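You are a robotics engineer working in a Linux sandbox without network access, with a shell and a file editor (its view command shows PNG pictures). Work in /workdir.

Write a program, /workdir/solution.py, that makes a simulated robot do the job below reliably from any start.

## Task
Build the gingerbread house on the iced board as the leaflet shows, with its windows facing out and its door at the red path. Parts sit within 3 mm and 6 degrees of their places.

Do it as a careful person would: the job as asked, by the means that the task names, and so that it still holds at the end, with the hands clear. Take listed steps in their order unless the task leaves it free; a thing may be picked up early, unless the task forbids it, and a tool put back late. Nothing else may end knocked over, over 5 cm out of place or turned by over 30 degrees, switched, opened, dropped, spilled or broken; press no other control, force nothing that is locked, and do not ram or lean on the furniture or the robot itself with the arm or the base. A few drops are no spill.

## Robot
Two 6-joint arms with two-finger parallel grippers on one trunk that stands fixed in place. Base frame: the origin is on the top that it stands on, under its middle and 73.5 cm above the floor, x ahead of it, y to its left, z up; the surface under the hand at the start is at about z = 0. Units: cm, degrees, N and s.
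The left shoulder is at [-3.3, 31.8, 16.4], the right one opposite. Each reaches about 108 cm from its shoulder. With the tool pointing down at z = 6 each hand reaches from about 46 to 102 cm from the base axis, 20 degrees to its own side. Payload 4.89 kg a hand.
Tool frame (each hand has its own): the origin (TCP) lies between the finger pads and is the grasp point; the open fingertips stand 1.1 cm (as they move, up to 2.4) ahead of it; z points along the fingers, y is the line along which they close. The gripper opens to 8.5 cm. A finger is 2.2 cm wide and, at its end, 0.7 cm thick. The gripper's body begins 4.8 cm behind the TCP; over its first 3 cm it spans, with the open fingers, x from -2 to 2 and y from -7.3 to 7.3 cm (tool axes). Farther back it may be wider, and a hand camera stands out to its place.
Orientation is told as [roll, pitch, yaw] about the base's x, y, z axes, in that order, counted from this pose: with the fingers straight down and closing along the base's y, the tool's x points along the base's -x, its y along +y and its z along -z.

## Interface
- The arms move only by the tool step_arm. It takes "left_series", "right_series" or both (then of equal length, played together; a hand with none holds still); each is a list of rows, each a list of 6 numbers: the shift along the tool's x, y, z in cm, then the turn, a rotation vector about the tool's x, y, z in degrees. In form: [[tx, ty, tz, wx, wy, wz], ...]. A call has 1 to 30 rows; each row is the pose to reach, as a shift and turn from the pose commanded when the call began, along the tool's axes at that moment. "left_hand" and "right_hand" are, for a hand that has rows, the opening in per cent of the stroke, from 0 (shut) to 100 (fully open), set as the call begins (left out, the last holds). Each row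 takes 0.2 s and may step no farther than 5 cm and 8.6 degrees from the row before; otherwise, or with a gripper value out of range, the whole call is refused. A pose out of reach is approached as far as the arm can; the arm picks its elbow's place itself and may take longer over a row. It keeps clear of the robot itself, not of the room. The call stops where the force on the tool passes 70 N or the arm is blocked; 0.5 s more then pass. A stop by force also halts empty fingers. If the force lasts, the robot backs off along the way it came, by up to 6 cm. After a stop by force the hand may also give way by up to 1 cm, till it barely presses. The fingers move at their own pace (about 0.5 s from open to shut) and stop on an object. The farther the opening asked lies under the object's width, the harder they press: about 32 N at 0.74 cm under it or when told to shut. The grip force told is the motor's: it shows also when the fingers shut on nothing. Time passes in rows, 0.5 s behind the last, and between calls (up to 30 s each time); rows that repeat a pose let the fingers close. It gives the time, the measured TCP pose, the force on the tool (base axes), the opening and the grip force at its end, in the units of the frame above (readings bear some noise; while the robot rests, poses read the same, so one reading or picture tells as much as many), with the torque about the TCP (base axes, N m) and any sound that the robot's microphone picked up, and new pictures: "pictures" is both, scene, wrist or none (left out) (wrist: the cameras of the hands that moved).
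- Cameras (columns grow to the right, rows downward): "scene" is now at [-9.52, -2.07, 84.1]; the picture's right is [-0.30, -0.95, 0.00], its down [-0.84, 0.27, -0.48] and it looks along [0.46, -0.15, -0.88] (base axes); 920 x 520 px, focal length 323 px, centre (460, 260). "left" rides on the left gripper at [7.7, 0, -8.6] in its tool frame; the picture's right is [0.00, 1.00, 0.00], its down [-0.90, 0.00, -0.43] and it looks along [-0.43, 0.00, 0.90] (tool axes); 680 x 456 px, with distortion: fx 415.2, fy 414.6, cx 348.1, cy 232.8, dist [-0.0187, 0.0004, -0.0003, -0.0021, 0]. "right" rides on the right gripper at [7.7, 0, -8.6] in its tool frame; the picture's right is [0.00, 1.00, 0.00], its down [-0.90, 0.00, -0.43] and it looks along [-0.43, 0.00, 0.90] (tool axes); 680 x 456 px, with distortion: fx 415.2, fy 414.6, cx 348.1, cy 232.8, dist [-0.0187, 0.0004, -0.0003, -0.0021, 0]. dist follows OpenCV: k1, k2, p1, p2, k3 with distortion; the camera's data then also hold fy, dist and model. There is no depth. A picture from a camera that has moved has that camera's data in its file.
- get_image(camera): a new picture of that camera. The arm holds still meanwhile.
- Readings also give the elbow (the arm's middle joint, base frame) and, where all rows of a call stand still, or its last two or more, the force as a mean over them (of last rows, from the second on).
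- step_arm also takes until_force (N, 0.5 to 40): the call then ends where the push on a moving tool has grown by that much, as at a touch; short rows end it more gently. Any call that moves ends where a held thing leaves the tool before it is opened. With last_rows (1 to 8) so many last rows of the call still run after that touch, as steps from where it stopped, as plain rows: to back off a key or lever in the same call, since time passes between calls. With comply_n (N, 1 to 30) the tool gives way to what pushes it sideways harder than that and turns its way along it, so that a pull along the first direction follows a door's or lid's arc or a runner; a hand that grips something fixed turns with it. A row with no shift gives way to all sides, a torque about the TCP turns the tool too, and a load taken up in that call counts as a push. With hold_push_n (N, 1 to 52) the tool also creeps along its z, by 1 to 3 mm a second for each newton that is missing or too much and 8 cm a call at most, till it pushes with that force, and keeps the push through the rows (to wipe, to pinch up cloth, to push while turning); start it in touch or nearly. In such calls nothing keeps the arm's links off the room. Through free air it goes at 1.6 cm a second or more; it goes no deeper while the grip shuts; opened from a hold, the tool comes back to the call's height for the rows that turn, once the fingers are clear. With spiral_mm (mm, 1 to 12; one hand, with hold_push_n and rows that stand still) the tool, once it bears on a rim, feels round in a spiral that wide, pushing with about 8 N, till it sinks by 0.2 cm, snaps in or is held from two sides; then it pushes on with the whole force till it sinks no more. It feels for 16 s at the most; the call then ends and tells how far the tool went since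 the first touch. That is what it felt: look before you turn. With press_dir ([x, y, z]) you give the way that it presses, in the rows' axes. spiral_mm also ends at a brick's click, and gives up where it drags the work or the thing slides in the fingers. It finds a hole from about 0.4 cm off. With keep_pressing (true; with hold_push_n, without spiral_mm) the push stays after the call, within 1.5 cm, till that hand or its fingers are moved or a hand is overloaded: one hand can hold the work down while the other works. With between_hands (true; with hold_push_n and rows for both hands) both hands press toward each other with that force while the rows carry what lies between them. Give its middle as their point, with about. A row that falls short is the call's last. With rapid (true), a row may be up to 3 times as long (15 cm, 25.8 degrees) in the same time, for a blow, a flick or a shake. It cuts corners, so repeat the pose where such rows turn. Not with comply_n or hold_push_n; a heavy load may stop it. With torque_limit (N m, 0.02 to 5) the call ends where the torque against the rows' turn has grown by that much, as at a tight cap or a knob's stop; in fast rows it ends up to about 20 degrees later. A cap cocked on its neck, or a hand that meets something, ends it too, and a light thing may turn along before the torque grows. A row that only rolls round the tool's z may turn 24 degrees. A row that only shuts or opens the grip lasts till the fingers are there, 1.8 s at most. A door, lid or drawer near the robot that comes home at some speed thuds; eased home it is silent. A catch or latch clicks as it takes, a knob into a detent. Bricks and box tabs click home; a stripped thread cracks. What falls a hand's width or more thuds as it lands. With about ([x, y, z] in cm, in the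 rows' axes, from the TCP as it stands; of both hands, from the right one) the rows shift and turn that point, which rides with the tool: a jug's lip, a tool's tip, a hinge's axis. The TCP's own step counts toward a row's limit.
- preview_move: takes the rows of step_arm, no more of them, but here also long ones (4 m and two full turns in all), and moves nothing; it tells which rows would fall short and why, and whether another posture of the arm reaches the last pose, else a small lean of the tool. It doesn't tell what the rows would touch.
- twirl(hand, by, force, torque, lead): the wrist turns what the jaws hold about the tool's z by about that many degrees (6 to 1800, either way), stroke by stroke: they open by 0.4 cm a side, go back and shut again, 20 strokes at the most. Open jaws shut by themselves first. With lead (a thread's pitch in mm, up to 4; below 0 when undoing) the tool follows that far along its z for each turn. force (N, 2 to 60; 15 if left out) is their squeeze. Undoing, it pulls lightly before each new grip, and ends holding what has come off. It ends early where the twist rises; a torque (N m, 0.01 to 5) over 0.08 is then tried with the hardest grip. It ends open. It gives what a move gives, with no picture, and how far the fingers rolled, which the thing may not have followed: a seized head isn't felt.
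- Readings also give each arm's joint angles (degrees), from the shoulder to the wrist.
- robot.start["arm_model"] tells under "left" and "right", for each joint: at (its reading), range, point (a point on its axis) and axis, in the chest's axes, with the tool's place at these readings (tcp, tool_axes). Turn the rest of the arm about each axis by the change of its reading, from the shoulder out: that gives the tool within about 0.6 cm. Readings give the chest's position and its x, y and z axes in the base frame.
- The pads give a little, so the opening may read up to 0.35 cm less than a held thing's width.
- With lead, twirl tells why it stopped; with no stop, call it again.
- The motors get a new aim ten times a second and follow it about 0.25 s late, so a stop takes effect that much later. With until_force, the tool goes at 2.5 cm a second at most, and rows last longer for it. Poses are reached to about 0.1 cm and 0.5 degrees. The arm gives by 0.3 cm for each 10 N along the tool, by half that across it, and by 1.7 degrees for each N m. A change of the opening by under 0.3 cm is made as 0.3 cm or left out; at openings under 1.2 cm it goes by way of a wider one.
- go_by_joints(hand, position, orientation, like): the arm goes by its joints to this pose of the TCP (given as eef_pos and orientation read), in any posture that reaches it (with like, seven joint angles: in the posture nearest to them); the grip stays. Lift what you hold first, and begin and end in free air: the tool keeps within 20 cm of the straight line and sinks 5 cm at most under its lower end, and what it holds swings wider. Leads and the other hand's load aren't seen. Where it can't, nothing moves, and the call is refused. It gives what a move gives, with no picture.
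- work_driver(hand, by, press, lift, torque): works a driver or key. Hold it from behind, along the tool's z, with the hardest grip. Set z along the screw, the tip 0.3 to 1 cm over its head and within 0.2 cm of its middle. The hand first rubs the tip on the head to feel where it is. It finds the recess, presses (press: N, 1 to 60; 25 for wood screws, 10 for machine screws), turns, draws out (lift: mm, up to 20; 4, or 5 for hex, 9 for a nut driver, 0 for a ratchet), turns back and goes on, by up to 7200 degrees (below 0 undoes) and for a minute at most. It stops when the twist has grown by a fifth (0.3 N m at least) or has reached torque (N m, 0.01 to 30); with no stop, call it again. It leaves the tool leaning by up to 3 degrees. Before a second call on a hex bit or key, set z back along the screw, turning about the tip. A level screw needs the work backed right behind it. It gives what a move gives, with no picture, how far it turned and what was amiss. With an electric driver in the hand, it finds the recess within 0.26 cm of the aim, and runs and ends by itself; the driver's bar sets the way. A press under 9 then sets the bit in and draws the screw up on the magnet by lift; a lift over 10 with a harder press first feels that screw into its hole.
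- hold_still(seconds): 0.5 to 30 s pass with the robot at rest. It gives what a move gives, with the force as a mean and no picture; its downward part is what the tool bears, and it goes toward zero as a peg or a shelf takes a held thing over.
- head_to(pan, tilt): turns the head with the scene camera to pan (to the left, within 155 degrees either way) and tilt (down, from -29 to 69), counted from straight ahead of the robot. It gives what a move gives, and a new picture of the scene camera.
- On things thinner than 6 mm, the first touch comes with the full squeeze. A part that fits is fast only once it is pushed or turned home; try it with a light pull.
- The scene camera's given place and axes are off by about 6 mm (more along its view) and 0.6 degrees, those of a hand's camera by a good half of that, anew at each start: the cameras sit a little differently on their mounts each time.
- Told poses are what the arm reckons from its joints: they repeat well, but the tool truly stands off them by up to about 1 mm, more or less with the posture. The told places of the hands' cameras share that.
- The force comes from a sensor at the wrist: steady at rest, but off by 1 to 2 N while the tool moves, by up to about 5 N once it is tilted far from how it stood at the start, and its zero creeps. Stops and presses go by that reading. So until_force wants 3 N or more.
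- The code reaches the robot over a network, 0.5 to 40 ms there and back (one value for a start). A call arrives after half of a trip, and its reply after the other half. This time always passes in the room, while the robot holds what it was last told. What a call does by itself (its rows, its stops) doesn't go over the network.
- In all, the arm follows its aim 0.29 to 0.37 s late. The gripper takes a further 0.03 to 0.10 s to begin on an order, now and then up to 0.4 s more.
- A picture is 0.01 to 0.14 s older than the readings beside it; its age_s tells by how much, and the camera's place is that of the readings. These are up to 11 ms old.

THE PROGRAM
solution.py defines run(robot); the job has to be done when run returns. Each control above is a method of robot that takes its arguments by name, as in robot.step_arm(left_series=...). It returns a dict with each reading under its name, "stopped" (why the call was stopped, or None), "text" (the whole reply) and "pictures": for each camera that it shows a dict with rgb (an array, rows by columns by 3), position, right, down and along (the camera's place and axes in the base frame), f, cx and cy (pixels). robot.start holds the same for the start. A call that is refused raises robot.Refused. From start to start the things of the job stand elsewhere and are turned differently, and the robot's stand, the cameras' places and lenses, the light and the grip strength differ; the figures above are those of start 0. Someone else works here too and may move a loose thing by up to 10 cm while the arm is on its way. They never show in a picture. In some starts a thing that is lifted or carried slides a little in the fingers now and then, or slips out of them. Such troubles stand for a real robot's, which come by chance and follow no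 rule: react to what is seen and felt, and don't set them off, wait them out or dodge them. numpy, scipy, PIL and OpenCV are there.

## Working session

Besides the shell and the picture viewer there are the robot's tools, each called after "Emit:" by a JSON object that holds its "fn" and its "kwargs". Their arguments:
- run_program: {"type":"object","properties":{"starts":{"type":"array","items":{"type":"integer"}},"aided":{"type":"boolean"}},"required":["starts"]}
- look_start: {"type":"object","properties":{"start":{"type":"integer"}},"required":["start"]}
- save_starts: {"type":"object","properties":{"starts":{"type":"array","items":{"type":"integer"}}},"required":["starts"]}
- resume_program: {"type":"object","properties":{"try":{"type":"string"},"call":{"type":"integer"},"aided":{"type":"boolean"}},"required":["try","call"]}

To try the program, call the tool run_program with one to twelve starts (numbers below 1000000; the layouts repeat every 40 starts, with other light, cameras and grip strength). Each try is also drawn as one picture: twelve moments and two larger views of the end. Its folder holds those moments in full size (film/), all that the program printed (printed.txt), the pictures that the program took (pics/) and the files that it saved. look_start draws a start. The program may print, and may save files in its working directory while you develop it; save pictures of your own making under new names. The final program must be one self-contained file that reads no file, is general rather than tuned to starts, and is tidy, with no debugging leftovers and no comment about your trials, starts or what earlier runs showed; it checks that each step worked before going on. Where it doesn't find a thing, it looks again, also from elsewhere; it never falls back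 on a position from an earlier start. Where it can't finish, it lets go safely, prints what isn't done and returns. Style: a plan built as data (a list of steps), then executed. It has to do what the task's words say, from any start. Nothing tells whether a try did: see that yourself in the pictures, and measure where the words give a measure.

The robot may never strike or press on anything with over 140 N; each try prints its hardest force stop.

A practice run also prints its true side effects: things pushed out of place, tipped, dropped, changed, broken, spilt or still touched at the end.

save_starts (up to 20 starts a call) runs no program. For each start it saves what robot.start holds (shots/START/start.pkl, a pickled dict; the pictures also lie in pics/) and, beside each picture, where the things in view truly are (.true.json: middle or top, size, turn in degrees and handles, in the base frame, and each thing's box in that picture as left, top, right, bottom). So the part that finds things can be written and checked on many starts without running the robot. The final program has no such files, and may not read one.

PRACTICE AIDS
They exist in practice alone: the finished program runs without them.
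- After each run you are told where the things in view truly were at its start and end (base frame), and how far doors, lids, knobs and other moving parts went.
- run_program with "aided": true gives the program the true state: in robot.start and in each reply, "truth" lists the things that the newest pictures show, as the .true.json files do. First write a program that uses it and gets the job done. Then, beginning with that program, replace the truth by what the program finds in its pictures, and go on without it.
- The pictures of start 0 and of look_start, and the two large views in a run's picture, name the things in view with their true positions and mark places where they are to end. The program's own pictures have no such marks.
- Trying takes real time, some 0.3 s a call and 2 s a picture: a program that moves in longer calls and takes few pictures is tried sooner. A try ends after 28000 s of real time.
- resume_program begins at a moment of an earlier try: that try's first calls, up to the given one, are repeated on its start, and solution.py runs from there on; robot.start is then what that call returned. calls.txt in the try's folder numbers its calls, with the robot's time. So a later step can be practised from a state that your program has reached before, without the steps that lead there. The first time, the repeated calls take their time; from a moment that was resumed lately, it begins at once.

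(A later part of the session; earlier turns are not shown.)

Emit:
{"fn": "run_program", "kwargs": {"starts": [12,24,28,29,30,33,34,39], "aided": true}}

```text
start 12: the program ran to its end; ended at 1286 s after 450 calls; force stops 0; side effects: none; picture: runs/038_start12/film.png
truly, at the start (base frame, cm): iced stone board middle [40.6, -16.2, 1.1], turned -86.0 degrees; gingerbread wall middle [28.5, 6.5, 3.4], turned -90.0 degrees; gingerbread wall middle [34.5, 6.5, 3.4], turned -90.0 degrees; door gable middle [40.5, 6.5, 5.9], turned -90.0 degrees; window gable middle [46.5, 6.5, 6.6], turned -90.0 degrees; gingerbread roof middle [17.8, -19.2, 1.1], turned -173.0 degrees; gingerbread roof middle [36.3, -39.6, 1.1], turned -177.0 degrees; pink ridge wafer middle [10.1, 1.3, 0.8], turned -172.0 degrees; red chimney middle [24.9, -29.3, 1.5], turned -104.0 degrees; biscuit tree middle [48.5, -40.5, 3.7], turned -90.0 degrees; biscuit tree middle [48.5, -33.7, 3.7], turned -90.0 degrees; orange lollipop middle [43.6, -38.1, 1.1], turned 128.0 degrees; gingerbread leaflet middle [62.9, -16.0, 13.3], turned -90.0 degrees; black round brush middle [43.0, 26.0, 6.9], turned -90.0 degrees; pink round brush middle [43.0, 31.0, 6.9], turned -90.0 degrees; red paint pot middle [33.0, 31.5, 1.2], turned -90.0 degrees
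truly, at the end (base frame, cm): iced stone board middle [40.6, -16.2, 1.1], turned -86.0 degrees; gingerbread wall middle [40.3, -12.6, 4.4], turned -176.0 degrees; gingerbread wall middle [40.9, -19.8, 4.4], turned 4.0 degrees; door gable middle [36.7, -16.5, 6.9], turned -86.0 degrees; window gable middle [44.6, -15.9, 7.6], turned 95.0 degrees; gingerbread roof middle [40.9, -20.3, 8.9], turned -86.0 degrees; gingerbread roof middle [40.3, -12.1, 8.9], turned 94.0 degrees; pink ridge wafer middle [40.6, -16.2, 11.7], turned -86.0 degrees; red chimney middle [44.6, -15.9, 13.9], turned -176.0 degrees; biscuit tree middle [44.4, -24.9, 4.7], turned -85.0 degrees; biscuit tree middle [35.5, -7.6, 4.7], turned -86.0 degrees; orange lollipop middle [35.5, -25.1, 4.1], turned 106.0 degrees; pink round brush middle [43.0, 31.0, 6.9], turned -90.0 degrees; black round brush middle [43.0, 26.0, 6.9], turned -90.0 degrees; red paint pot middle [33.0, 31.5, 1.2], turned -90.0 degrees
lollipop: the lollipop has turned too far in the fingers.
lollipop: the lollipop does not go in.
VERDICT OK
calls 450 clock 1285.9 cpu 119

start 24: the program ran to its end; ended at 859 s after 290 calls; force stops 0; side effects: none; picture: runs/038_start24/film.png
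truly, at the start (base frame, cm): iced stone board middle [40.8, -36.3, 1.1], turned -89.0 degrees; gingerbread wall middle [28.5, -13.5, 3.4], turned -90.0 degrees; gingerbread wall middle [34.5, -13.5, 3.4], turned -90.0 degrees; door gable middle [40.5, -13.5, 5.9], turned -90.0 degrees; window gable middle [46.5, -13.5, 6.6], turned -90.0 degrees; gingerbread roof middle [37.7, -58.9, 1.1], turned 138.0 degrees; pink ridge wafer middle [20.4, -26.9, 0.8], turned 46.0 degrees; red chimney middle [39.0, -69.7, 1.5], turned -69.0 degrees; biscuit tree middle [48.5, -60.5, 3.7], turned -90.0 degrees; biscuit tree middle [48.5, -53.7, 3.7], turned -90.0 degrees; black round brush middle [43.0, 6.0, 6.9], turned -90.0 degrees; pink round brush middle [43.0, 11.0, 6.9], turned -90.0 degrees; red paint pot middle [33.0, 11.5, 1.2], turned -90.0 degrees; blue paint pot middle [25.5, 11.5, 1.2], turned -90.0 degrees; gingerbread leaflet middle [62.0, -22.3, 13.3], turned -91.0 degrees; yellow paint pot middle [25.0, 19.5, 1.2], turned -90.0 degrees
truly, at the end (base frame, cm): iced stone board middle [40.8, -36.3, 1.1], turned -89.0 degrees; gingerbread wall middle [40.7, -32.7, 4.4], turned -179.0 degrees; gingerbread wall middle [40.8, -39.9, 4.4], turned 1.0 degrees; door gable middle [36.8, -36.4, 6.9], turned -89.0 degrees; window gable middle [44.8, -36.2, 7.6], turned 91.0 degrees; gingerbread roof middle [40.8, -40.4, 8.9], turned -88.0 degrees; gingerbread roof middle [40.7, -32.2, 8.9], turned 92.0 degrees; pink ridge wafer middle [40.7, -36.3, 11.7], turned 91.0 degrees; red chimney middle [44.8, -36.2, 13.9], turned -179.0 degrees; biscuit tree middle [43.9, -45.3, 4.7], turned -89.0 degrees; biscuit tree middle [36.1, -27.4, 4.7], turned -89.0 degrees;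 orange lollipop middle [35.1, -44.9, 4.1], turned 171.0 degrees; paint set leaflet middle [62.9, 30.0, 13.3], turned -90.0 degrees; pink round brush middle [43.0, 11.0, 6.9], turned -90.0 degrees; paint stand middle [38.2, 30.0, 1.5], turned -90.0 degrees; black round brush middle [43.0, 6.0, 6.9], turned -90.0 degrees
VERDICT OK
calls 290 clock 859.5 cpu 87

start 28: the program ran to its end; ended at 1346 s after 438 calls; force stops 0; side effects: none; picture: runs/038_start28/film.png
truly, at the start (base frame, cm): iced stone board middle [33.6, -11.6, 1.1], turned -90.0 degrees; gingerbread wall middle [23.5, 11.5, 3.4], turned -90.0 degrees; gingerbread wall middle [29.5, 11.5, 3.4], turned -90.0 degrees; door gable middle [35.5, 11.5, 5.9], turned -90.0 degrees; window gable middle [41.5, 11.5, 6.6], turned -90.0 degrees; gingerbread roof middle [8.3, -22.7, 1.1], turned -148.0 degrees; gingerbread roof middle [26.2, -33.3, 1.1], turned 165.0 degrees; pink ridge wafer middle [15.4, -6.7, 0.8], turned 55.0 degrees; red chimney middle [38.4, -30.1, 1.5], turned 134.0 degrees; biscuit tree middle [43.5, -35.5, 3.7], turned -90.0 degrees; biscuit tree middle [43.5, -28.7, 3.7], turned -90.0 degrees; orange lollipop middle [49.9, -36.1, 0.8], turned -99.0 degrees; gingerbread leaflet middle [56.4, -6.5, 13.3], turned -92.0 degrees
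truly, at the end (base frame, cm): iced stone board middle [33.6, -11.6, 1.1], turned -90.0 degrees; gingerbread wall middle [33.5, -8.0, 4.4], turned -180.0 degrees; gingerbread wall middle [33.6, -15.2, 4.4], turned 0.0 degrees; door gable middle [29.5, -11.6, 6.9], turned -90.0 degrees; window gable middle [37.6, -11.5, 7.6], turned 90.0 degrees; gingerbread roof middle [33.5, -15.7, 8.9], turned -90.0 degrees; gingerbread roof middle [33.4, -7.4, 8.9], turned 90.0 degrees; pink ridge wafer middle [33.6, -11.5, 11.7], turned 91.0 degrees; red chimney middle [37.6, -11.5, 13.9], turned 0.0 degrees; biscuit tree middle [29.1, -2.6, 4.7], turned -89.0 degrees; biscuit tree middle [36.7, -20.6, 4.7], turned -89.0 degrees; orange lollipop middle [27.8, -20.1, 4.1], turned -138.0 degrees; black round brush middle [38.0, 31.0, 6.9], turned -90.0 degrees; pink round brush middle [38.0, 36.0, 6.9], turned -90.0 degrees
VERDICT OK
calls 438 clock 1346.5 cpu 148

start 29: the program ran to its end; ended at 745 s after 273 calls; force stops 0; side effects: none; picture: runs/038_start29/film.png
truly, at the start (base frame, cm): iced stone board middle [40.0, -36.0, 1.1], turned -90.0 degrees; gingerbread wall middle [28.5, -13.5, 3.4], turned -90.0 degrees; gingerbread wall middle [34.5, -13.5, 3.4], turned -90.0 degrees; door gable middle [40.5, -13.5, 5.9], turned -90.0 degrees; window gable middle [46.5, -13.5, 6.6], turned -90.0 degrees; gingerbread roof middle [13.1, -56.3, 1.1], turned 56.0 degrees; gingerbread roof middle [30.4, -62.0, 1.1], turned 160.0 degrees; red chimney middle [19.6, -30.1, 1.5], turned -173.0 degrees; biscuit tree middle [48.5, -60.5, 3.7], turned -90.0 degrees; biscuit tree middle [48.5, -53.7, 3.7], turned -90.0 degrees; orange lollipop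 middle [44.3, -65.7, 1.2], turned 31.0 degrees; black round brush middle [43.0, 6.0, 6.9], turned -90.0 degrees; pink round brush middle [43.0, 11.0, 6.9], turned -90.0 degrees; paint set leaflet middle [62.9, 30.0, 13.3], turned -90.0 degrees; red paint pot middle [33.0, 11.5, 1.2], turned -90.0 degrees; gingerbread leaflet middle [62.8, -34.8, 13.3], turned -89.0 degrees
truly, at the end (base frame, cm): iced stone board middle [40.0, -36.0, 1.1], turned -90.0 degrees; gingerbread wall middle [40.0, -32.3, 4.4], turned -180.0 degrees; gingerbread wall middle [40.0, -39.5, 4.4], turned 0.0 degrees; door gable middle [36.0, -35.9, 6.9], turned -90.0 degrees; window gable middle [44.0, -35.9, 7.6], turned 90.0 degrees; gingerbread roof middle [39.9, -40.1, 8.9], turned -90.0 degrees; gingerbread roof middle [39.9, -31.8, 8.9], turned 90.0 degrees; pink ridge wafer middle [39.9, -35.9, 11.7], turned 90.0 degrees; red chimney middle [19.6, -30.1, 1.5], turned -173.0 degrees; biscuit tree middle [48.5, -60.5, 3.7], turned -90.0 degrees; biscuit tree middle [48.5, -53.7, 3.7], turned -90.0 degrees; orange lollipop middle [44.3, -65.7, 1.2], turned 31.0 degrees; paint set leaflet middle [62.9, 30.0, 13.3], turned -90.0 degrees; pink round brush middle [43.0, 11.0, 6.9], turned -90.0 degrees; paint stand middle [38.2, 30.0, 1.5], turned -90.0 degrees; black round brush middle [43.0, 6.0, 6.9], turned -90.0 degrees
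right roof: the roof has turned too far in the fingers.
Not done: chimney, left tree, right tree, lollipop.
VERDICT ['chimney off 28.02 tilt 0 yaw 7', 'left tree off 29.71 tilt 0 yaw 0', 'right tree off 10.33 tilt 0 yaw 0', 'lollipop off 23.62 tilt 95 yaw 0']
calls 273 clock 745.1 cpu 50

start 30: the program ran to its end; ended at 891 s after 306 calls; force stops 0; side effects: none; picture: runs/038_start30/film.png
truly, at the start (base frame, cm): iced stone board middle [40.9, -10.2, 1.1], turned -85.0 degrees; gingerbread wall middle [28.5, 11.5, 3.4], turned -90.0 degrees; gingerbread wall middle [34.5, 11.5, 3.4], turned -90.0 degrees; door gable middle [40.5, 11.5, 5.9], turned -90.0 degrees; window gable middle [46.5, 11.5, 6.6], turned -90.0 degrees; gingerbread roof middle [37.8, -37.9, 1.1], turned 163.0 degrees; pink ridge wafer middle [19.3, -4.4, 0.8], turned -14.0 degrees; red chimney middle [38.2, -26.5, 1.5], turned 48.0 degrees; biscuit tree middle [48.5, -35.5, 3.7], turned -90.0 degrees; biscuit tree middle [48.5, -28.7, 3.7], turned -90.0 degrees; orange lollipop middle [58.9, -42.9, 1.2], turned 118.0 degrees; gingerbread leaflet middle [62.9, -10.8, 13.3], turned -91.0 degrees; black round brush middle [43.0, 31.0, 6.9], turned -90.0 degrees; pink round brush middle [43.0, 36.0, 6.9], turned -90.0 degrees
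truly, at the end (base frame, cm): iced stone board middle [40.9, -10.2, 1.1], turned -85.0 degrees; gingerbread wall middle [40.6, -6.6, 4.4], turned -175.0 degrees; gingerbread wall middle [41.2, -13.8, 4.4], turned 5.0 degrees; door gable middle [36.9, -10.6, 6.9], turned -85.0 degrees; window gable middle [44.9, -9.9, 7.6], turned 95.0 degrees; gingerbread roof middle [41.3, -14.3, 8.9], turned -85.0 degrees; gingerbread roof middle [40.7, -6.1, 8.9], turned 95.0 degrees; pink ridge wafer middle [40.9, -10.2, 11.7], turned -85.0 degrees; red chimney middle [44.9, -9.9, 13.9], turned -85.0 degrees; biscuit tree middle [44.7, -18.9, 4.7], turned -85.0 degrees; biscuit tree middle [35.6, -1.5, 4.7], turned -85.0 degrees; orange lollipop middle [35.9, -19.1, 4.1], turned -150.0 degrees; black round brush middle [43.0, 31.0, 6.9], turned -90.0 degrees; pink round brush middle [43.0, 36.0, 6.9], turned -90.0 degrees; red paint pot middle [33.0, 36.5, 1.2], turned -90.0 degrees
VERDICT OK
calls 306 clock 890.7 cpu 77

start 33: the program ran to its end; ended at 711 s after 215 calls; force stops 0; side effects: house door is still touched; picture: runs/038_start33/film.png
truly, at the start (base frame, cm): iced stone board middle [40.7, -19.7, 1.1], turned -91.0 degrees; gingerbread wall middle [28.5, 1.5, 3.4], turned -90.0 degrees; gingerbread wall middle [34.5, 1.5, 3.4], turned -90.0 degrees; door gable middle [40.5, 1.5, 5.9], turned -90.0 degrees; window gable middle [46.5, 1.5, 6.6], turned -90.0 degrees; gingerbread roof middle [36.3, -42.5, 1.1], turned -19.0 degrees; gingerbread roof middle [18.4, -20.6, 1.1], turned -49.0 degrees; pink ridge wafer middle [18.0, -33.3, 0.8], turned -93.0 degrees; red chimney middle [20.0, -0.9, 1.5], turned -85.0 degrees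; biscuit tree middle [48.5, -45.5, 3.7], turned -90.0 degrees; biscuit tree middle [48.5, -38.7, 3.7], turned -90.0 degrees; orange lollipop middle [56.7, -49.9, 1.2], turned -142.0 degrees; gingerbread leaflet middle [63.1, -19.7, 13.3], turned -89.0 degrees; black round brush middle [43.0, 21.0, 6.9], turned -90.0 degrees; pink round brush middle [43.0, 26.0, 6.9], turned -90.0 degrees; red paint pot middle [33.0, 26.5, 1.2], turned -90.0 degrees
truly, at the end (base frame, cm): iced stone board middle [40.7, -19.7, 1.1], turned -91.0 degrees; gingerbread wall middle [40.8, -16.1, 4.4], turned 179.0 degrees; gingerbread wall middle [40.6, -23.3, 4.4], turned -1.0 degrees; door gable middle [9.1, 3.1, 26.4], turned 117.0 degrees; window gable middle [44.7, -19.8, 7.6], turned 89.0 degrees; gingerbread roof middle [36.3, -42.5, 1.1], turned -19.0 degrees; gingerbread roof middle [18.4, -20.6, 1.1], turned -49.0 degrees; pink ridge wafer middle [18.0, -33.3, 0.8], turned -93.0 degrees; red chimney middle [20.0, -0.9, 1.5], turned -85.0 degrees; biscuit tree middle [48.5, -45.5, 3.7], turned -90.0 degrees; biscuit tree middle [48.5, -38.7, 3.7], turned -90.0 degrees; orange lollipop middle [56.7, -49.9, 1.2], turned -142.0 degrees; blue paint pot middle [25.5, 26.5, 1.2], turned -90.0 degrees; black round brush middle [43.0, 21.0, 6.9], turned -90.0 degrees; red paint pot middle [33.0, 26.5, 1.2], turned -90.0 degrees
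left wall: the right arm was stopped on its way.
door gable: the right arm was stopped on its way.
door gable: the right arm was stopped on its way.
door gable: found no free way for the right arm.
door gable: found no place to put the door gable down.
door gable: found no place to put the door gable down.
door gable: found no place to put the door gable down.
door gable: found no place to put the door gable down.
door gable: found no place to put the door gable down.
door gable: found no place to put the door gable down.
door gable: found no place to put the door gable down.
door gable: found no place to put the door gable down.
door gable: found no place to put the door gable down.
Not done: door gable, left roof, right roof, ridge wafer, chimney, left tree, right tree, lollipop.
While withdrawing: found no place to put the door gable down.
VERDICT ['door gable off 40.72 tilt 63 yaw 152', 'left roof off 24.24 tilt 40 yaw 138', 'right roof off 20.76 tilt 40 yaw 72', 'ridge wafer off 28.62 tilt 0 yaw 2', 'chimney off 33.49 tilt 0 yaw 6', 'left tree off 30.61 tilt 0 yaw 1', 'right tree off 11.17 tilt 0 yaw 1', 'lollipop off 31.12 tilt 95 yaw 0']
calls 215 clock 711.4 cpu 94

start 34: the program ran to its end; ended at 1015 s after 347 calls; force stops 0; side effects: none; picture: runs/038_start34/film.png
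truly, at the start (base frame, cm): iced stone board middle [37.0, -21.2, 1.1], turned -91.0 degrees; gingerbread wall middle [23.5, 1.5, 3.4], turned -90.0 degrees; gingerbread wall middle [29.5, 1.5, 3.4], turned -90.0 degrees; door gable middle [35.5, 1.5, 5.9], turned -90.0 degrees; window gable middle [41.5, 1.5, 6.6], turned -90.0 degrees; gingerbread roof middle [22.3, -41.9, 1.1], turned -175.0 degrees; gingerbread roof middle [32.3, -48.5, 1.1], turned -172.0 degrees; pink ridge wafer middle [10.1, -21.6, 0.8], turned -130.0 degrees; red chimney middle [22.4, -32.3, 1.5], turned -122.0 degrees; biscuit tree middle [43.5, -45.5, 3.7], turned -90.0 degrees; biscuit tree middle [43.5, -38.7, 3.7], turned -90.0 degrees; orange lollipop middle [48.9, -47.0, 1.2], turned -25.0 degrees; gingerbread leaflet middle [58.2, -21.3, 13.3], turned -89.0 degrees; black round brush middle [38.0, 21.0, 6.9], turned -90.0 degrees; pink round brush middle [38.0, 26.0, 6.9], turned -90.0 degrees; red paint pot middle [28.0, 26.5, 1.2], turned -90.0 degrees
truly, at the end (base frame, cm): iced stone board middle [37.0, -21.2, 1.1], turned -91.0 degrees; gingerbread wall middle [37.1, -17.5, 4.4], turned 179.0 degrees; gingerbread wall middle [36.9, -24.7, 4.4], turned -1.0 degrees; door gable middle [33.0, -21.0, 6.9], turned -91.0 degrees; window gable middle [41.0, -21.1, 7.6], turned 89.0 degrees; gingerbread roof middle [37.0, -25.2, 8.9], turned -91.0 degrees; gingerbread roof middle [37.1, -16.9, 8.9], turned 89.0 degrees; pink ridge wafer middle [37.0, -21.1, 11.7], turned -91.0 degrees; red chimney middle [41.0, -21.1, 13.9], turned 89.0 degrees; biscuit tree middle [39.8, -30.2, 4.7], turned -91.0 degrees; biscuit tree middle [32.7, -12.1, 4.7], turned -91.0 degrees;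 orange lollipop middle [31.1, -29.4, 4.1], turned -155.0 degrees; pink round brush middle [38.0, 26.0, 6.9], turned -90.0 degrees; black round brush middle [38.0, 21.0, 6.9], turned -90.0 degrees; paint set leaflet middle [57.9, 45.0, 13.3], turned -90.0 degrees; red paint pot middle [28.0, 26.5, 1.2], turned -90.0 degrees
VERDICT OK
calls 347 clock 1014.8 cpu 102

start 39: the program ran to its end; ended at 1269 s after 418 calls; force stops 0; side effects: none; picture: runs/038_start39/film.png
truly, at the start (base frame, cm): iced stone board middle [40.6, -34.6, 1.1], turned -91.0 degrees; gingerbread wall middle [28.5, -13.5, 3.4], turned -90.0 degrees; gingerbread wall middle [34.5, -13.5, 3.4], turned -90.0 degrees; door gable middle [40.5, -13.5, 5.9], turned -90.0 degrees; window gable middle [46.5, -13.5, 6.6], turned -90.0 degrees; gingerbread roof middle [27.9, -55.7, 1.1], turned -10.0 degrees; pink ridge wafer middle [15.9, -28.0, 0.8], turned 133.0 degrees; red chimney middle [29.3, -65.8, 1.5], turned 21.0 degrees; biscuit tree middle [48.5, -60.5, 3.7], turned -90.0 degrees; biscuit tree middle [48.5, -53.7, 3.7], turned -90.0 degrees; orange lollipop middle [39.8, -54.6, 1.2], turned 10.0 degrees; black round brush middle [43.0, 6.0, 6.9], turned -90.0 degrees; pink round brush middle [43.0, 11.0, 6.9], turned -90.0 degrees; paint set leaflet middle [62.9, 30.0, 13.3], turned -90.0 degrees; red paint pot middle [33.0, 11.5, 1.2], turned -90.0 degrees
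truly, at the end (base frame, cm): iced stone board middle [40.6, -34.6, 1.1], turned -91.0 degrees; gingerbread wall middle [40.7, -31.0, 4.4], turned 179.0 degrees; gingerbread wall middle [40.5, -38.1, 4.4], turned -1.0 degrees; door gable middle [36.6, -34.4, 6.9], turned -91.0 degrees; window gable middle [44.6, -34.6, 7.6], turned 89.0 degrees; gingerbread roof middle [40.6, -30.4, 8.9], turned 89.0 degrees; gingerbread roof middle [40.5, -38.6, 8.9], turned -91.0 degrees; pink ridge wafer middle [40.6, -34.5, 11.7], turned 89.0 degrees; red chimney middle [44.6, -34.6, 13.9], turned -91.0 degrees; biscuit tree middle [43.3, -43.7, 4.7], turned -91.0 degrees; biscuit tree middle [36.4, -25.6, 4.7], turned -91.0 degrees; orange lollipop middle [34.6, -43.0, 4.1], turned -175.0 degrees; paint set leaflet middle [62.9, 30.0, 13.3], turned -90.0 degrees; pink round brush middle [43.0, 11.0, 6.9], turned -90.0 degrees; paint stand middle [38.2, 30.0, 1.5], turned -90.0 degrees; black round brush middle [43.0, 6.0, 6.9], turned -90.0 degrees
left roof: the roof slipped out of the fingers.
left roof: the right arm was stopped on its way.
left roof: the right arm was stopped on its way.
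right roof: found no way to reach the roof.
VERDICT OK
calls 418 clock 1269.3 cpu 349
```

```bash
cd /workdir; cat dev/tr.sh; tail -n 60 runs/038_start29/trace.txt | cut -c1-220
```

```text
#!/bin/sh
# trace without the routine lines
grep -v -E "sight  -> True|\] gauge|\] hover|clear_hands|\] take  -> True|measure \( *\) (plate rack|rack|board)|\] sight  [a-z]|identify .*None|\] let_go|f 0\.[012] F|set_in  ->|\] set_in|\] deliver|\] take (left|right)|post_watcher (left|right)|post_watcher  -> (left|right)" runs/$1/trace.txt | sed -e 's/^ *//' -e 's/fit_views whole -> //' -e 's/gingerbread //g' -e 's/measure ( *) //' -e 's/TRUE held off (tool)/TRUE/' -e 's/stopped in row.*force on.*/touch/' -e 's/iced stone //' -e 's/  */ /g' | cut -c1-${2:-150}
      [253 697s] measure () chimney -> (<19.56,-30.11,0.00 h7.8 t0.0> 0.51) 
    [253 697s] sight  -> True 
    [254 700s]   . right w 4.06 f 0.0 F [-0.5, 0.2, 0.6] z 6.25  
    [254 700s] sight  chimney
      [254 700s] measure () chimney -> (<19.55,-30.08,0.00 h7.7 t0.0> 0.50) 
    [254 700s] sight  -> True 
    [255 704s]   . right w 4.06 f 0.0 F [0.4, -0.1, 1.1] z 3.1  
    [255 704s] sight  chimney
      [255 704s] measure () chimney -> (<19.61,-30.00,-0.01 h7.6 t0.0> 0.37) 
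      [255 704s] identify  whole -> (None 0.00) 
      [255 704s] relocate chimney
        [256 705s]   . right w 8.51 f 0.2 F [0.0, 0.3, 0.5] z 3.1  
        [257 708s] measure () chimney -> (<19.60,-30.13,0.00 h7.8 t0.0> 0.82) 
    [257 708s] sight  -> False 
  [257 708s] take  -> False 
[257 708s] do chimney
  [257 708s] clear_hands 
  [257 708s] choose chimney -> (Move(3.64 right chimney <19.60,-30.13,0.00 h7.8 t0.0> grasp2.0<0.67,0.00,3.12 h180.0 t30.0> to chimney<43.95,-35.94,12.43 h-89.8 t0.2>)) 
  [257 708s] take right chimney grasp2.0<0.67,0.00,3.12 h180.0 t30.0>
    [258 710s]   . right w 4.06 f 0.1 F [-0.7, -0.3, 0.2] z 23.98  
    [259 712s] sight  chimney
      [259 712s] measure () chimney -> (<19.59,-30.11,0.00 h7.6 t0.0> 0.48) 
    [259 712s] sight  -> True 
    [260 714s]   . right w 4.06 f 0.0 F [-0.2, 0.3, 0.8] z 6.17  
    [260 714s] sight  chimney
      [260 714s] measure () chimney -> (<19.62,-30.09,0.00 h7.6 t0.0> 0.50) 
    [260 714s] sight  -> True 
    [261 718s]   . right w 4.06 f 0.1 F [0.5, 0.8, 0.7] z 3.16  
    [261 718s] sight  chimney
      [261 718s] measure () chimney -> (<19.62,-29.99,-0.01 h7.8 t0.0> 0.32) 
      [261 718s] identify  whole -> (None 0.00) 
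      [261 718s] relocate chimney
        [262 719s]   . right w 8.48 f 0.0 F [0.1, -0.1, 0.1] z 3.16  
        [263 722s] measure () chimney -> (<19.62,-30.12,0.00 h8.1 t0.0> 0.88) 
    [263 722s] sight  -> False 
  [263 722s] take  -> False 
[263 722s] do chimney
  [263 722s] clear_hands 
  [263 722s] choose chimney -> (Move(3.64 right chimney <19.62,-30.12,0.00 h8.1 t0.0> grasp2.0<0.67,0.00,3.12 h180.0 t30.0> to chimney<43.95,-35.94,12.43 h-89.8 t0.2>)) 
  [263 722s] take right chimney grasp2.0<0.67,0.00,3.12 h180.0 t30.0>
    [264 723s]   . right w 4.06 f 0.0 F [-0.1, 0.3, -0.2] z 23.94  
    [265 725s] sight  chimney
      [265 725s] measure () chimney -> (<19.63,-30.09,0.00 h7.9 t0.0> 0.53) 
    [265 725s] sight  -> True 
    [266 728s]   . right w 4.06 f 0.1 F [-0.3, 0.0, 0.2] z 6.24  
    [266 728s] sight  chimney
      [266 728s] measure () chimney -> (<19.63,-30.08,0.00 h7.6 t0.0> 0.50) 
    [266 728s] sight  -> True 
    [267 732s]   . right w 4.06 f 0.1 F [0.4, -0.2, 0.5] z 3.09  
    [267 732s] sight  chimney
      [267 732s] measure () chimney -> (<19.63,-30.07,-0.00 h7.6 t0.0> 0.33) 
      [267 732s] identify  whole -> (None 0.00) 
      [267 732s] relocate chimney
        [268 733s]   . right w 8.48 f 0.0 F [0.3, 0.2, 0.1] z 3.09  
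        [269 736s] measure () chimney -> (<19.58,-30.11,0.00 h7.8 t0.0> 0.86) 
    [269 736s] sight  -> False 
  [269 736s] take  -> False 
[269 736s] withdraw 
  [269 736s] clear_hands 
[273 745s] VERDICT ['chimney off 28.02 tilt 0 yaw 7', 'left tree off 29.71 tilt 0 yaw 0', 'right tree off 10.33 tilt 0 yaw 0', 'lollipop off 23.62 tilt 95 yaw 0']
```

```bash
cd /workdir && grep -n "SETBACK" runs/038_start33/trace.txt | head; sed -n 1,90p runs/038_start33/trace.txt | cut -c1-230
```

```text
60:      [36 136s] SETBACK in hover the right arm was stopped on its way
290:      [144 453s] SETBACK in hover the right arm was stopped on its way
400:  [208 674s] SETBACK in clear_hands found no place to put the door gable down
403:  [208 674s] SETBACK in clear_hands found no place to put the door gable down
406:  [208 674s] SETBACK in clear_hands found no place to put the door gable down
409:  [208 674s] SETBACK in clear_hands found no place to put the door gable down
412:  [208 674s] SETBACK in clear_hands found no place to put the door gable down
415:  [208 674s] SETBACK in clear_hands found no place to put the door gable down
418:  [208 674s] SETBACK in clear_hands found no place to put the door gable down
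421:  [208 674s] SETBACK in clear_hands found no place to put the door gable down
[0 0s] do left wall
  [0 0s] clear_hands 
  [0 0s] find_bench 
    [6 14s] identify  whole -> (<36.94,0.49,-0.56 h-90.5 t0.1> 0.49) cpu3.4
    [7 22s] identify  whole -> (<37.53,0.99,-0.22 h-90.0 t0.2> 0.58) cpu2.0
  [8 28s] identify  whole -> (<41.29,-19.99,-0.06 h-91.0 t0.2> 0.74) cpu3.7
  [8 28s] identify  whole -> (<64.58,-20.66,-0.08 h-89.3 t0.0> 0.60) 
  [8 28s] identify  whole -> (<49.03,-45.80,-0.09 h-90.0 t0.0> 0.53) cpu1.0
  [8 28s] identify  whole -> (<19.01,-20.94,-0.01 h-48.9 t0.3> 0.68) 
  [8 28s] identify  whole -> (None 0.00) 
  [8 28s] identify  whole -> (<18.52,-33.63,-0.08 h87.4 t0.1> 0.75) 
  [8 28s] identify  whole -> (None 0.00) 
  [8 28s] identify  whole -> (<56.23,-48.90,0.97 h-139.8 t85.0> 0.55) 
  [9 40s] identify  whole -> (None 0.00) 
  [9 40s] identify  whole -> (None 0.00) 
  [10 45s] identify  whole -> (<36.64,-42.96,-0.06 h-19.3 t0.3> 0.71) 
  [10 45s] identify  whole -> (None 0.00) 
  [11 49s] identify  whole -> (None 0.00) 
  [12 55s] identify  whole -> (<20.09,-0.37,-0.04 h6.2 t0.0> 0.70) 
  [12 55s] calibrate left
    [18 76s] fit_views whole -> Fit([-0.33 -0.56 -0.11  0.03 -0.01 -0.01  0.03 -0.54 -0.33 -0.15 -0.02 -0.02] share 0.98 n1945) 
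    [18 76s] measure () rack -> (<37.54,1.53,-0.08 h-90.0 t0.1> 0.94) 
    [18 76s] measure () leaflet -> (<64.02,-20.35,-0.03 h-89.1 t0.0> 0.84) 
    [18 76s] measure () rack -> (<48.52,-45.46,-0.03 h-89.7 t0.0> 0.89) 
    [18 76s] measure () roof -> (<18.70,-20.78,-0.03 h-48.9 t0.0> 0.65) 
    [18 76s] measure () wafer -> (<18.53,-33.27,-0.01 h86.6 t0.0> 0.73) 
    [18 76s] measure () lollipop -> (<55.96,-48.76,1.08 h-140.3 t87.4> 0.74) 
    [18 76s] trace  -> (<55.94,-48.76,1.04 h-140.1 t87.4> 0.72) 
    [18 76s] measure () roof -> (<36.35,-42.47,-0.04 h-19.1 t0.0> 0.73) 
    [18 76s] measure () chimney -> (<19.98,-0.85,0.00 h5.8 t0.0> 0.95) 
  [18 76s] calibrate right
    [27 115s] fit_views whole -> Fit([ 0.03 -0.03 -0.05  0.05  0.04 -0.15 -0.16 -0.09 -0.41 -0.01 -0.36  0.05] share 1.00 n2070) 
  [27 115s] choose left wall -> (Move(0.43 right wall <28.54,1.54,0.32 h-90.0 t0.1> grasp0.6<0.00,0.00,6.25 h-0.0 t0.0> to wall<40.77,-16.07,1.35 h178.8 t0.1>)) cpu1.1
  [27 115s] take right wall grasp0.6<0.00,0.00,6.25 h-0.0 t0.0>
    [28 119s]   . right w 2.55 f 0.1 F [-0.3, -1.4, -0.8] z 15.07  
    [29 122s] sight  wall
      [29 122s] measure () rack -> (<37.52,1.53,-0.04 h-90.0 t0.2> 0.66) 
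      [29 122s] measure () wall -> (<28.56,1.53,0.34 h-89.6 t0.3> 0.74) 
    [29 122s] sight  -> True 
    [30 125s]   . right w 2.55 f 0.2 F [-0.1, -0.1, 0.0] z 10.2  
    [30 125s] sight  wall
      [30 125s] measure () rack -> (<37.51,1.50,-0.02 h-90.1 t0.2> 0.64) 
      [30 125s] measure () wall -> (<28.56,1.51,0.35 h-89.5 t0.2> 0.56) 
    [30 125s] sight  -> True 
    [31 129s]   . right w 2.55 f 0.0 F [-0.3, -0.5, 0.6] z 6.63  
    [31 129s] sight  wall
      [31 129s] measure () rack -> (<37.50,1.50,-0.01 h-90.1 t0.3> 0.67) 
      [31 129s] measure () wall -> (<28.56,1.50,0.35 h-89.5 t0.3> 0.55) 
    [31 129s] sight  -> True 
    [32 130s]   . right w 2.55 f 0.0 F [-0.2, 0.0, 0.8] z 6.54  
    [33 131s]   . right w 1.28 f 0.0 F [0.3, 0.1, 0.4] z 6.54  
    [34 132s]   . right w 0.55 f 6.9 F [-0.1, -0.1, 0.1] z 6.53  
    [35 135s]   TRUE held off (tool) [-0.07  0.07  1.61] yaw -90.0 tilt 0 vs <28.58,1.53,4.61 h-89.9 t0.5>
  [35 135s] take  -> True 
  [35 135s] deliver right wall wall<40.77,-16.07,1.35 h178.8 t0.1>
    [35 135s] set_in right wall wall<40.77,-16.07,1.35 h178.8 t0.1>
      [35 135s] hover right wall wall<40.77,-16.07,1.35 h178.8 t0.1>
        [36 136s]   . right w 0.35 f 0.1 F [-0.7, 0.0, 0.1] z 20.77 stopped in row 4 (right hand): the held thing left the tool; the comma 
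        [36 136s]   TRUE held off (tool) [ 0.01 -5.84 14.25] yaw -90.0 tilt 0 vs <28.54,1.57,14.59 h-90.0 t0.6>
      [36 136s] SETBACK in hover the right arm was stopped on its way
[36 136s] do left wall
  [36 136s] clear_hands 
  [37 138s] retrieve wall
    [38 140s]   . right w 8.47 f 0.2 F [-0.9, -0.4, -0.6] z 28.8  
    [46 176s] seek  -> (<27.45,3.83,1.96 h-92.4 t73.0> 0.65) cpu6.4
    [46 176s] NOTED wall <27.45,3.83,1.96 h-92.4 t73.0> askew True depth 0.0 (array([-0.08, -0.05,  0.12]), -92.0, 107)
  [46 176s] inspect 
  [46 176s] choose left wall -> (Move(5.85 left wall <27.45,3.83,1.96 h-92.4 t73.0> grasp6.0<-2.58,2.01,3.00 h8.0 t90.0> to wall<24.14,-4.26,5.91 h-92.1 t45.9>) Move(0.00 right wall <27.45,3.83,1.96 h-92.4 t73.0> grasp0.6<2.35,0.0
  [46 176s] take left wall grasp6.0<-2.58,2.01,3.00 h8.0 t90.0>
    [49 200s]   . left w 8.03 f 0.1 F [0.3, -1.0, 0.7] z 43.43  
    [50 205s] sight  wall
      [50 205s] measure (    ) wall -> (<27.46,3.83,1.96 h-92.3 t73.0> 0.87) 
      [50 205s] measure () wall -> (<27.46,3.83,1.97 h-92.3 t72.7> 0.91) 
    [50 205s] sight  -> True 
    [51 208s]   . left w 8.03 f 0.0 F [0.8, -1.3, 1.0] z 6.39  
    [51 208s] sight  wall
      [51 208s] measure (    ) wall -> (<27.46,3.84,1.97 h-92.3 t73.1> 0.87) 
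      [51 208s] measure () wall -> (<27.46,3.86,1.97 h-92.3 t72.9> 0.91) 
    [51 208s] sight  -> True 
    [52 211s]   . left w 8.03 f 0.1 F [0.9, -1.4, 0.9] z 3.0  
    [52 211s] sight  wall
      [52 211s] measure (    ) wall -> (<27.47,3.83,1.96 h-92.3 t73.0> 0.89) 
      [52 211s] measure () wall -> (<27.47,3.83,1.95 h-92.3 t72.8> 0.90) 
    [52 211s] sight  -> True 
    [53 212s]   . left w 8.03 f 0.0 F [0.3, -1.1, 0.7] z 3.02  
    [54 214s]   . left w 6.45 f 0.0 F [0.5, -1.3, 0.2] z 3.02  
    [55 215s]   . left w 5.87 f 3.5 F [0.3, -1.6, 1.6] z 3.06  
    [56 216s]   . left w 6.45 f 0.1 F [0.5, -1.3, 0.2] z 3.06  
    [57 217s]   . left w 5.81 f 5.0 F [0.0, -1.6, 1.2] z 3.08  
    [58 219s]   TRUE held off (tool) [ 0.12 -0.01 -0.07] yaw -93.0 tilt 108 vs <27.49,3.90,4.88 h-92.3 t73.2>
```

```bash
cd /workdir && sed -n 275,402p runs/038_start33/trace.txt | cut -c1-260 | grep -v "sight\|measure"
```

```text
    [139 446s]   . right w 2.6 f 0.1 F [-0.9, -0.6, 0.9] z 8.37  
    [140 447s]   . right w 2.6 f 0.0 F [-0.4, -0.3, 0.4] z 8.48  
    [141 448s]   . right w 1.28 f 0.0 F [-0.7, -0.5, 0.1] z 8.47  
    [142 449s]   . right w 0.55 f 5.6 F [-0.5, -0.6, 0.6] z 8.48  
    [143 451s]   TRUE held off (tool) [-0.03 -0.    1.22] yaw -90.0 tilt 0 vs <40.50,1.52,4.52 h-89.9 t0.2>
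  [143 451s] take  -> True 
  [143 451s] deliver right gable gable<36.72,-19.57,1.36 h-91.2 t0.2>
    [143 451s] set_in right gable gable<36.72,-19.57,1.36 h-91.2 t0.2>
      [143 451s] hover right gable gable<36.72,-19.57,1.36 h-91.2 t0.2>
        [144 453s]   . right w 0.4 f 0.2 F [-0.6, 0.2, 0.0] z 19.44 stopped in row 5 (right hand): the held thing left the tool; the comma 
        [144 453s]   TRUE held off (tool) [ 1.23 -7.72 14.54] yaw -77.0 tilt 90 vs <40.68,-4.00,11.27 h-90.4 t0.2>
      [144 453s] SETBACK in hover the right arm was stopped on its way
[144 453s] do door gable
  [144 453s] clear_hands 
  [145 455s] retrieve gable
    [146 457s]   . right w 8.51 f 0.0 F [-0.3, -0.7, 0.2] z 27.43  
    [152 481s] seek  -> (<38.41,-1.60,2.07 h-77.4 t89.9> 0.60) cpu4.8
    [152 481s] NOTED gable <38.41,-1.60,2.07 h-77.4 t89.9> askew True depth 0.0 (array([-0.04,  0.  ,  0.12]), -77.0, 90)
  [152 481s] inspect 
    [158 507s] sits (   ) gable -> True 
  [158 507s] choose door gable -> (Move(7.63 right gable <38.41,-1.60,2.07 h-77.4 t89.9> grasp1.2<4.16,2.53,8.14 h-12.3 t83.9> to gable<17.53,-11.42,3.91 h67.0 t47.8>) Move(2.05 left gable <38.41,-1.60,2.07 h-77.4 t89.9> grasp0.6<-4.46,0.00,6.62 h0.0 t30.0> to
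  [158 507s] take right gable grasp1.2<4.16,2.53,8.14 h-12.3 t83.9>
    [159 514s]   . right w 3.23 f 0.0 F [-0.5, 0.4, 0.1] z 21.16  
    [161 520s]   . right w 3.23 f 0.0 F [-0.8, -0.1, 0.1] z 8.35  
    [162 524s]   . right w 3.23 f 0.1 F [-0.6, -0.3, 0.8] z 4.91  
    [163 524s]   . right w 3.23 f 0.0 F [-0.5, -0.4, 0.3] z 4.89  
    [164 526s]   . right w 1.65 f 0.1 F [-1.0, -0.1, 0.1] z 4.89  
    [165 527s]   . right w 1.08 f 3.9 F [-0.8, -0.2, -0.2] z 4.88  
    [166 529s]   TRUE held off (tool) [0.31 0.02 0.94] yaw -76.0 tilt 78 vs <38.38,-1.59,5.07 h-76.9 t89.0>
  [166 529s] take  -> True 
  [167 530s]   . right w 0.88 f 0.1 F [-0.8, -0.1, 0.1] z 17.9 stopped in row 5 (right hand): the held thing left the tool; the comma 
  [167 530s]   TRUE held off (tool) [ 3.8  -0.07 12.65] yaw -75.0 tilt 90 vs <38.23,-1.56,15.06 h-76.4 t89.0>
[167 530s] do door gable
  [167 530s] clear_hands 
  [168 533s] retrieve gable
    [169 535s]   . right w 8.51 f 0.0 F [-0.7, -0.2, -0.2] z 25.88  
    [177 567s] seek  -> (<37.08,-3.75,2.15 h-75.6 t90.0> 0.68) cpu4.7
    [177 567s] NOTED gable <37.08,-3.75,2.15 h-75.6 t90.0> askew True depth 0.0 (array([-0.06,  0.02,  0.06]), -75.0, 90)
  [177 567s] inspect 
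    [185 601s] sits (   ) gable -> True 
  [185 601s] choose door gable -> (Move(6.36 right gable <37.08,-3.75,2.15 h-75.6 t90.0> grasp1.2<3.93,2.40,7.87 h0.0 t90.0> to gable<9.69,-22.16,4.27 h99.6 t52.3>) Move(2.05 left gable <37.08,-3.75,2.15 h-75.6 t90.0> grasp0.6<-4.46,0.00,6.62 h0.0 t30.0> to ga
  [185 601s] take right gable grasp1.2<3.93,2.40,7.87 h0.0 t90.0>
    [188 615s]   . right w 3.17 f 0.0 F [-0.4, -0.3, 0.3] z 40.89  
    [191 628s]   . right w 3.17 f 0.1 F [-0.5, -0.4, 0.6] z 8.37  
    [192 632s]   . right w 3.17 f 0.1 F [-0.3, -0.3, 0.9] z 4.73  
    [193 633s]   . right w 3.17 f 0.0 F [-0.3, 0.0, 1.0] z 4.73  
    [194 634s]   . right w 1.56 f 0.1 F [-0.4, 0.0, 0.4] z 4.74  
    [195 636s]   . right w 1.17 f 6.0 F [-0.3, 0.0, 0.7] z 4.74  
    [196 637s]   TRUE held off (tool) [ 0.07  0.01 -0.04] yaw -76.0 tilt 90 vs <37.07,-3.77,5.13 h-75.5 t89.7>
  [196 637s] take  -> True 
  [197 643s]   TRUE held off (tool) [ 0.03 -0.02 -0.05] yaw 64.0 tilt 56 vs <9.58,-15.05,6.29 h64.3 t54.8>
  [198 646s]   TRUE held off (tool) [ 0.01  0.01 -0.1 ] yaw 100.0 tilt 53 vs <9.67,-22.18,4.36 h99.8 t52.4>
  [198 646s] take left gable grasp0.6<-4.46,0.00,6.62 h0.0 t30.0>
    [199 647s]   . left w 2.6 f 0.0 F [0.0, -0.6, 0.9] z 43.41  
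      [200 652s] gauge right gable ()
        [200 652s] fit_held  -> (<9.68,-22.15,4.37 h99.6 t52.7> 0.92) 
    [201 655s]   . left w 2.6 f 0.0 F [-2.5, 0.3, 1.1] z 12.51  
      [201 655s] gauge right gable ()
        [201 655s] fit_held  -> (<9.65,-22.25,4.34 h99.7 t52.6> 0.74) 
    [202 659s]   . left w 2.6 f 0.1 F [-1.9, 0.4, 1.0] z 9.98  
      [202 659s] gauge right gable ()
        [202 659s] fit_held  -> (<9.61,-22.30,4.33 h99.7 t52.6> 0.75) 
    [203 660s]   . left w 2.6 f 0.0 F [-2.1, 0.2, 1.2] z 9.98  
    [204 661s]   . left w 1.32 f 0.1 F [-1.9, 0.4, 1.1] z 9.98  
    [205 662s]   . left w 0.59 f 4.8 F [-1.7, 0.2, 1.1] z 9.98  
    [205 662s] let_go right 
      [206 664s]   . right w 2.6 f 0.1 F [-1.2, -1.2, -1.2] z 9.43  
  [207 666s] take  -> True 
  [208 674s]   TRUE held off (tool) [-0.61  1.09  1.25] yaw 99.0 tilt 50 vs <8.20,-10.41,14.13 h99.6 t51.5>
[208 674s] do door gable
  [208 674s] clear_hands 
  [208 674s] SETBACK in clear_hands found no place to put the door gable down
[208 674s] do door gable
  [208 674s] clear_hands 
```

```bash
cd /workdir && cat src/f_site.py
```

```text
# ------------------------------------------------------------------ the site

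@dataclass(eq=False)
class Thing:
    """A thing on the site, or a place for one."""
    shape: Shape
    place: np.ndarray               # its pose, counted from its holder's if it has one
    holder: object = None           # a rack, the board or an arm
    kind: Kind = None
    depth: float = 0.0              # how far it sticks in its holder
    askew: bool = False             # it may lie or lean in any way
    pictures: list = field(default_factory=list)        # that show it where it is
    lost: bool = False              # it has fallen somewhere near its pose
    step: Step = None               # the step that it has fulfilled
    grasp: Grasp = None             # by which it is held

    @property
    def pose(self):
        return self.place if self.holder is None else self.holder.pose @ self.place

    @property
    def middle(self):
        return apply(self.pose, corners(self.shape)).mean(0)

    @property
    def way_out(self):
        return self.pose[:3, 2] if self.depth else Z

    def around(self, reach):
        return Region(pose(self.middle), (-reach, -reach), (reach, reach))

    def at(self, place, holder=None, depth=0.0):
        """A place for this thing."""
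        return Thing(self.shape, place, holder, self.kind, depth)

    def go(self, spot):
        self.place, self.holder, self.depth = spot.place, spot.holder, spot.depth
        self.askew, self.pictures, self.lost = spot.askew, [], False

    def mislay(self):
        self.go(self.at(self.pose))
        self.lost, self.step = True, None

    def put(self, place):
        self.place = place if self.holder is None else inverse(self.holder.pose) @ place

    def offset(self, place):
        """How far its middle lies from where this pose would have it, and by what angle it is turned."""
        angle = apart(self.pose, place)[1]
        if self.shape is LOLLIPOP:
            angle = np.degrees(np.arccos(min(self.pose[:3, 2] @ place[:3, 2], 1)))
        return np.array([np.linalg.norm(apply(place @ inverse(self.pose), self.middle) - self.middle), angle])


def levelled(place):
    """The lollipop looks alike all round its stick: the same pose, with its x axis level."""
    level = unit(np.cross(Z, place[:3, 2]))
    return pose(place[:3, 3], np.c_[level, np.cross(place[:3, 2], level), place[:3, 2]])


class Site:
    """What is known of the things on the table."""

    def __init__(self):
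        self.things, self.bench = [], None

    def all(self, shape):
        return [thing for thing in self.things if thing.shape is shape]

    def on(self, holder):
        return [thing for thing in self.things if thing.holder is holder]

    def whole(self, thing):
        return loaded(thing.shape, [(part.shape, part.place) for part in self.on(thing)])

    def scene(self, but=None):
        return [(thing.shape.solids, thing.pose) for thing in self.things
                if not thing.lost and (but is None or but not in (thing, thing.holder))]

    def blocks(self, but=None):
        """The room that the other things take, with a reserve round those whose place is less sure."""
        blocks = []
        for thing in self.things:
            if thing is not but:
                loose = thing.holder is None and thing.kind is not None
                reserve, measure = (0.6, 2.0) if thing.shape is LEAFLET else (2 if thing.lost else 0.2 * loose, 1.0)
                blocks += [(low - reserve, high + reserve, thing.pose @ frame, measure)
                           for low, high, frame in thing.shape.blocks]
        return blocks

    def keep_out(self):
        if self.bench is None:
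            return [(np.array(low), np.array(high), np.eye(4), 1.0) for low, high in UNSEEN_ROOM]
        boxes = KEEP_OUT if self.all(LEAFLET) else KEEP_OUT + [UNSEEN_LEAFLET]
        return [(np.array(low), np.array(high), self.bench, 1.0) for low, high in boxes]

    def area(self):
        return Region(self.bench, *KIT_AREA)

    def rests(self, shape):
        """The poses, at the origin, in which a thing may stand or lie on the table."""
        if shape is LEAFLET:
            return [turn(Z, heading(self.bench) + yaw) for yaw in (0, -15, 15)]
        rest = next((step.kind.rest for step in PLAN if step.kind.shape is shape), np.eye(4))
        return [turn(Z, yaw) @ rest for yaw in np.arange(0, shape.period, 20)]

    def missing(self):
        """The shapes still to be found, the large ones first."""
        wanted = [PLATE_RACK, BOARD, LEAFLET, TREE_RACK]
        wanted += [step.kind.shape for step in PLAN if step.kind.rest is not None]
        for thing in self.things:
            if thing.shape in wanted:
                wanted.remove(thing.shape)
        return wanted

    def spot(self, picture, shape, region):
        """The likeliest thing of this shape that is not yet known, and how well the picture bears it out."""
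        whole = loaded(shape, [(kind.shape, slot) for kind, slot in SLOTS.get(shape, [])])
        place, mark = identify(picture, whole, self.rests(shape), region, self.scene())
        kind = next((step.kind for step in PLAN if step.kind.shape is shape), None)
        return Thing(shape, place, kind=kind, pictures=[picture]), mark

    def add(self, thing):
        self.things += [thing] + [Thing(kind.shape, slot, thing, kind, SLOT_DEPTH)
                                  for kind, slot in SLOTS.get(thing.shape, [])]

    def exposed(self):
        """The parts that are set and that no other locks in."""
        done = [thing for thing in self.things if thing.step is not None]
        return [part for part in done if part.step.layer == max(other.step.layer for other in done)]

    def seats(self, step):
        return [Thing(step.kind.shape, seat, self.all(BOARD)[0], step.kind, step.depth) for seat in step.seats]

    def undone(self):
        return [step for step in PLAN if all(thing.step is not step for thing in self.things)]

    def slots(self, part):
        """The free places in the racks for this part."""
        return [part.at(slot, rack, SLOT_DEPTH) for rack in self.things for kind, slot in SLOTS.get(rack.shape, [])
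                if kind is part.kind
                and all(apart(slot, other.place)[0] > 1 for other in self.on(rack) if other is not part)]

    def measure(self, pictures, thing, doubt, slacks, start=None, pivot=None):
        """The thing's pose as the pictures show it near where it should be, and the share of its borders found."""
        start, best = thing.pose if start is None else start, (None, -1)
        for slack in slacks:
            place, fit = fit_pose(self.whole(thing), pictures, start, doubt, slack, self.scene(thing), pivot)
            best = (place, fit.share) if fit.share > best[1] + 0.05 else best
            if best[1] > 0.65:
                break
        return best

    def aligned(self, picture, holder):
        """The picture, with its camera's place set right by where it shows the board or rack."""
        seen, share = self.measure([picture], holder, (0.15, 0.15, 0.12, 0.15, 0.15, 0.3), (0.3,))
        picture = copy(picture)
        if share > 0.42:
            picture.camera = holder.pose @ inverse(seen) @ picture.camera
        return picture

    def sits(self, pictures, part):
        """Whether the pictures show the part where it was left."""
        foot = pose(apply(part.pose, corners(part.shape)[:, 2].min() * Z))
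        if part.shape is LOLLIPOP:
            place, share = trace(part.shape, pictures, part.pose, foot, (0, 0, 0.35, 14, 14, 0), self.scene(part))
        else:
            place, share = self.measure(pictures, part, (0.12, 0.12, 0.3, 4, 4, 2), (0.4, 1.0), pivot=foot)
            each = [self.measure([picture], part, np.repeat([0.03, 0.3], 3), (0.1,), place)[1] for picture in pictures]
            share = min(share, sorted(each)[-2:][0] + 0.1)
        return len(pictures) > 1 and share > 0.55 and (part.offset(place) < TOLERANCE).all()

    def refind(self, picture, thing):
        """Follows a thing that stands or lies on the table to where the picture shows it; tells whether it does."""
        rest = np.eye(4) if thing.kind is None else thing.kind.rest
        level = shift(*thing.pose[:2, 3]) @ turn(Z, heading(thing.pose @ inverse(rest))) @ rest
        tilt = 5 if thing.shape is LOLLIPOP else 0.2
        place, share = self.measure([picture], thing, (0.4, 0.4, 0.06, tilt, tilt, 3), (0.25, 0.6, 1.4), level)
        if share < 0.45:
            place, mark = identify(picture, self.whole(thing), self.rests(thing.shape), thing.around(13), self.scene(thing))
            if mark < 0.38:
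                return False
        thing.place = levelled(self.stick([picture], thing, place)[0]) if thing.shape is LOLLIPOP else place
        return True

    def stick(self, pictures, lollipop, place):
        """Sets the lollipop's pose right by the edges of its stick, which hardly shows by its colour."""
        return trace(LOLLIPOP, pictures, place, place, (0.11, 0.11, 0.11, 18, 18, 0), self.scene(lollipop))

    def seek(self, pictures, part):
        """The likeliest pose of a part that may lie in any way, and from 0 to 1 how well the pictures bear it out."""
        scene = self.scene(part)
        spots = self.slots(part) + [self.seats(step)[0] for step in self.undone() if step.kind is part.kind]
        hints = [part.pose] + [spot.pose for spot in spots if part.offset(spot.pose)[0] < 9]
        found = [vouch(pictures, part.shape, place, scene) for place in hints]
        if max(mark for _, mark in found) < 0.6:
            solid = [(low, high, thing.pose @ frame) for thing in self.things for low, high, frame in thing.shape.blocks
                     if thing is not part and not thing.lost]
            views = [Surprise(picture, scene, self.area()) for picture in pictures]
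            found += [vouch(pictures, part.shape, place, scene)
                      for place in guesses(views, part.shape, Clearance(part.middle, solid))]
        place, mark = max(found, key=lambda pair: pair[1])
        return self.stick(pictures, part, place)[0] if part.shape is LOLLIPOP else place, mark
```

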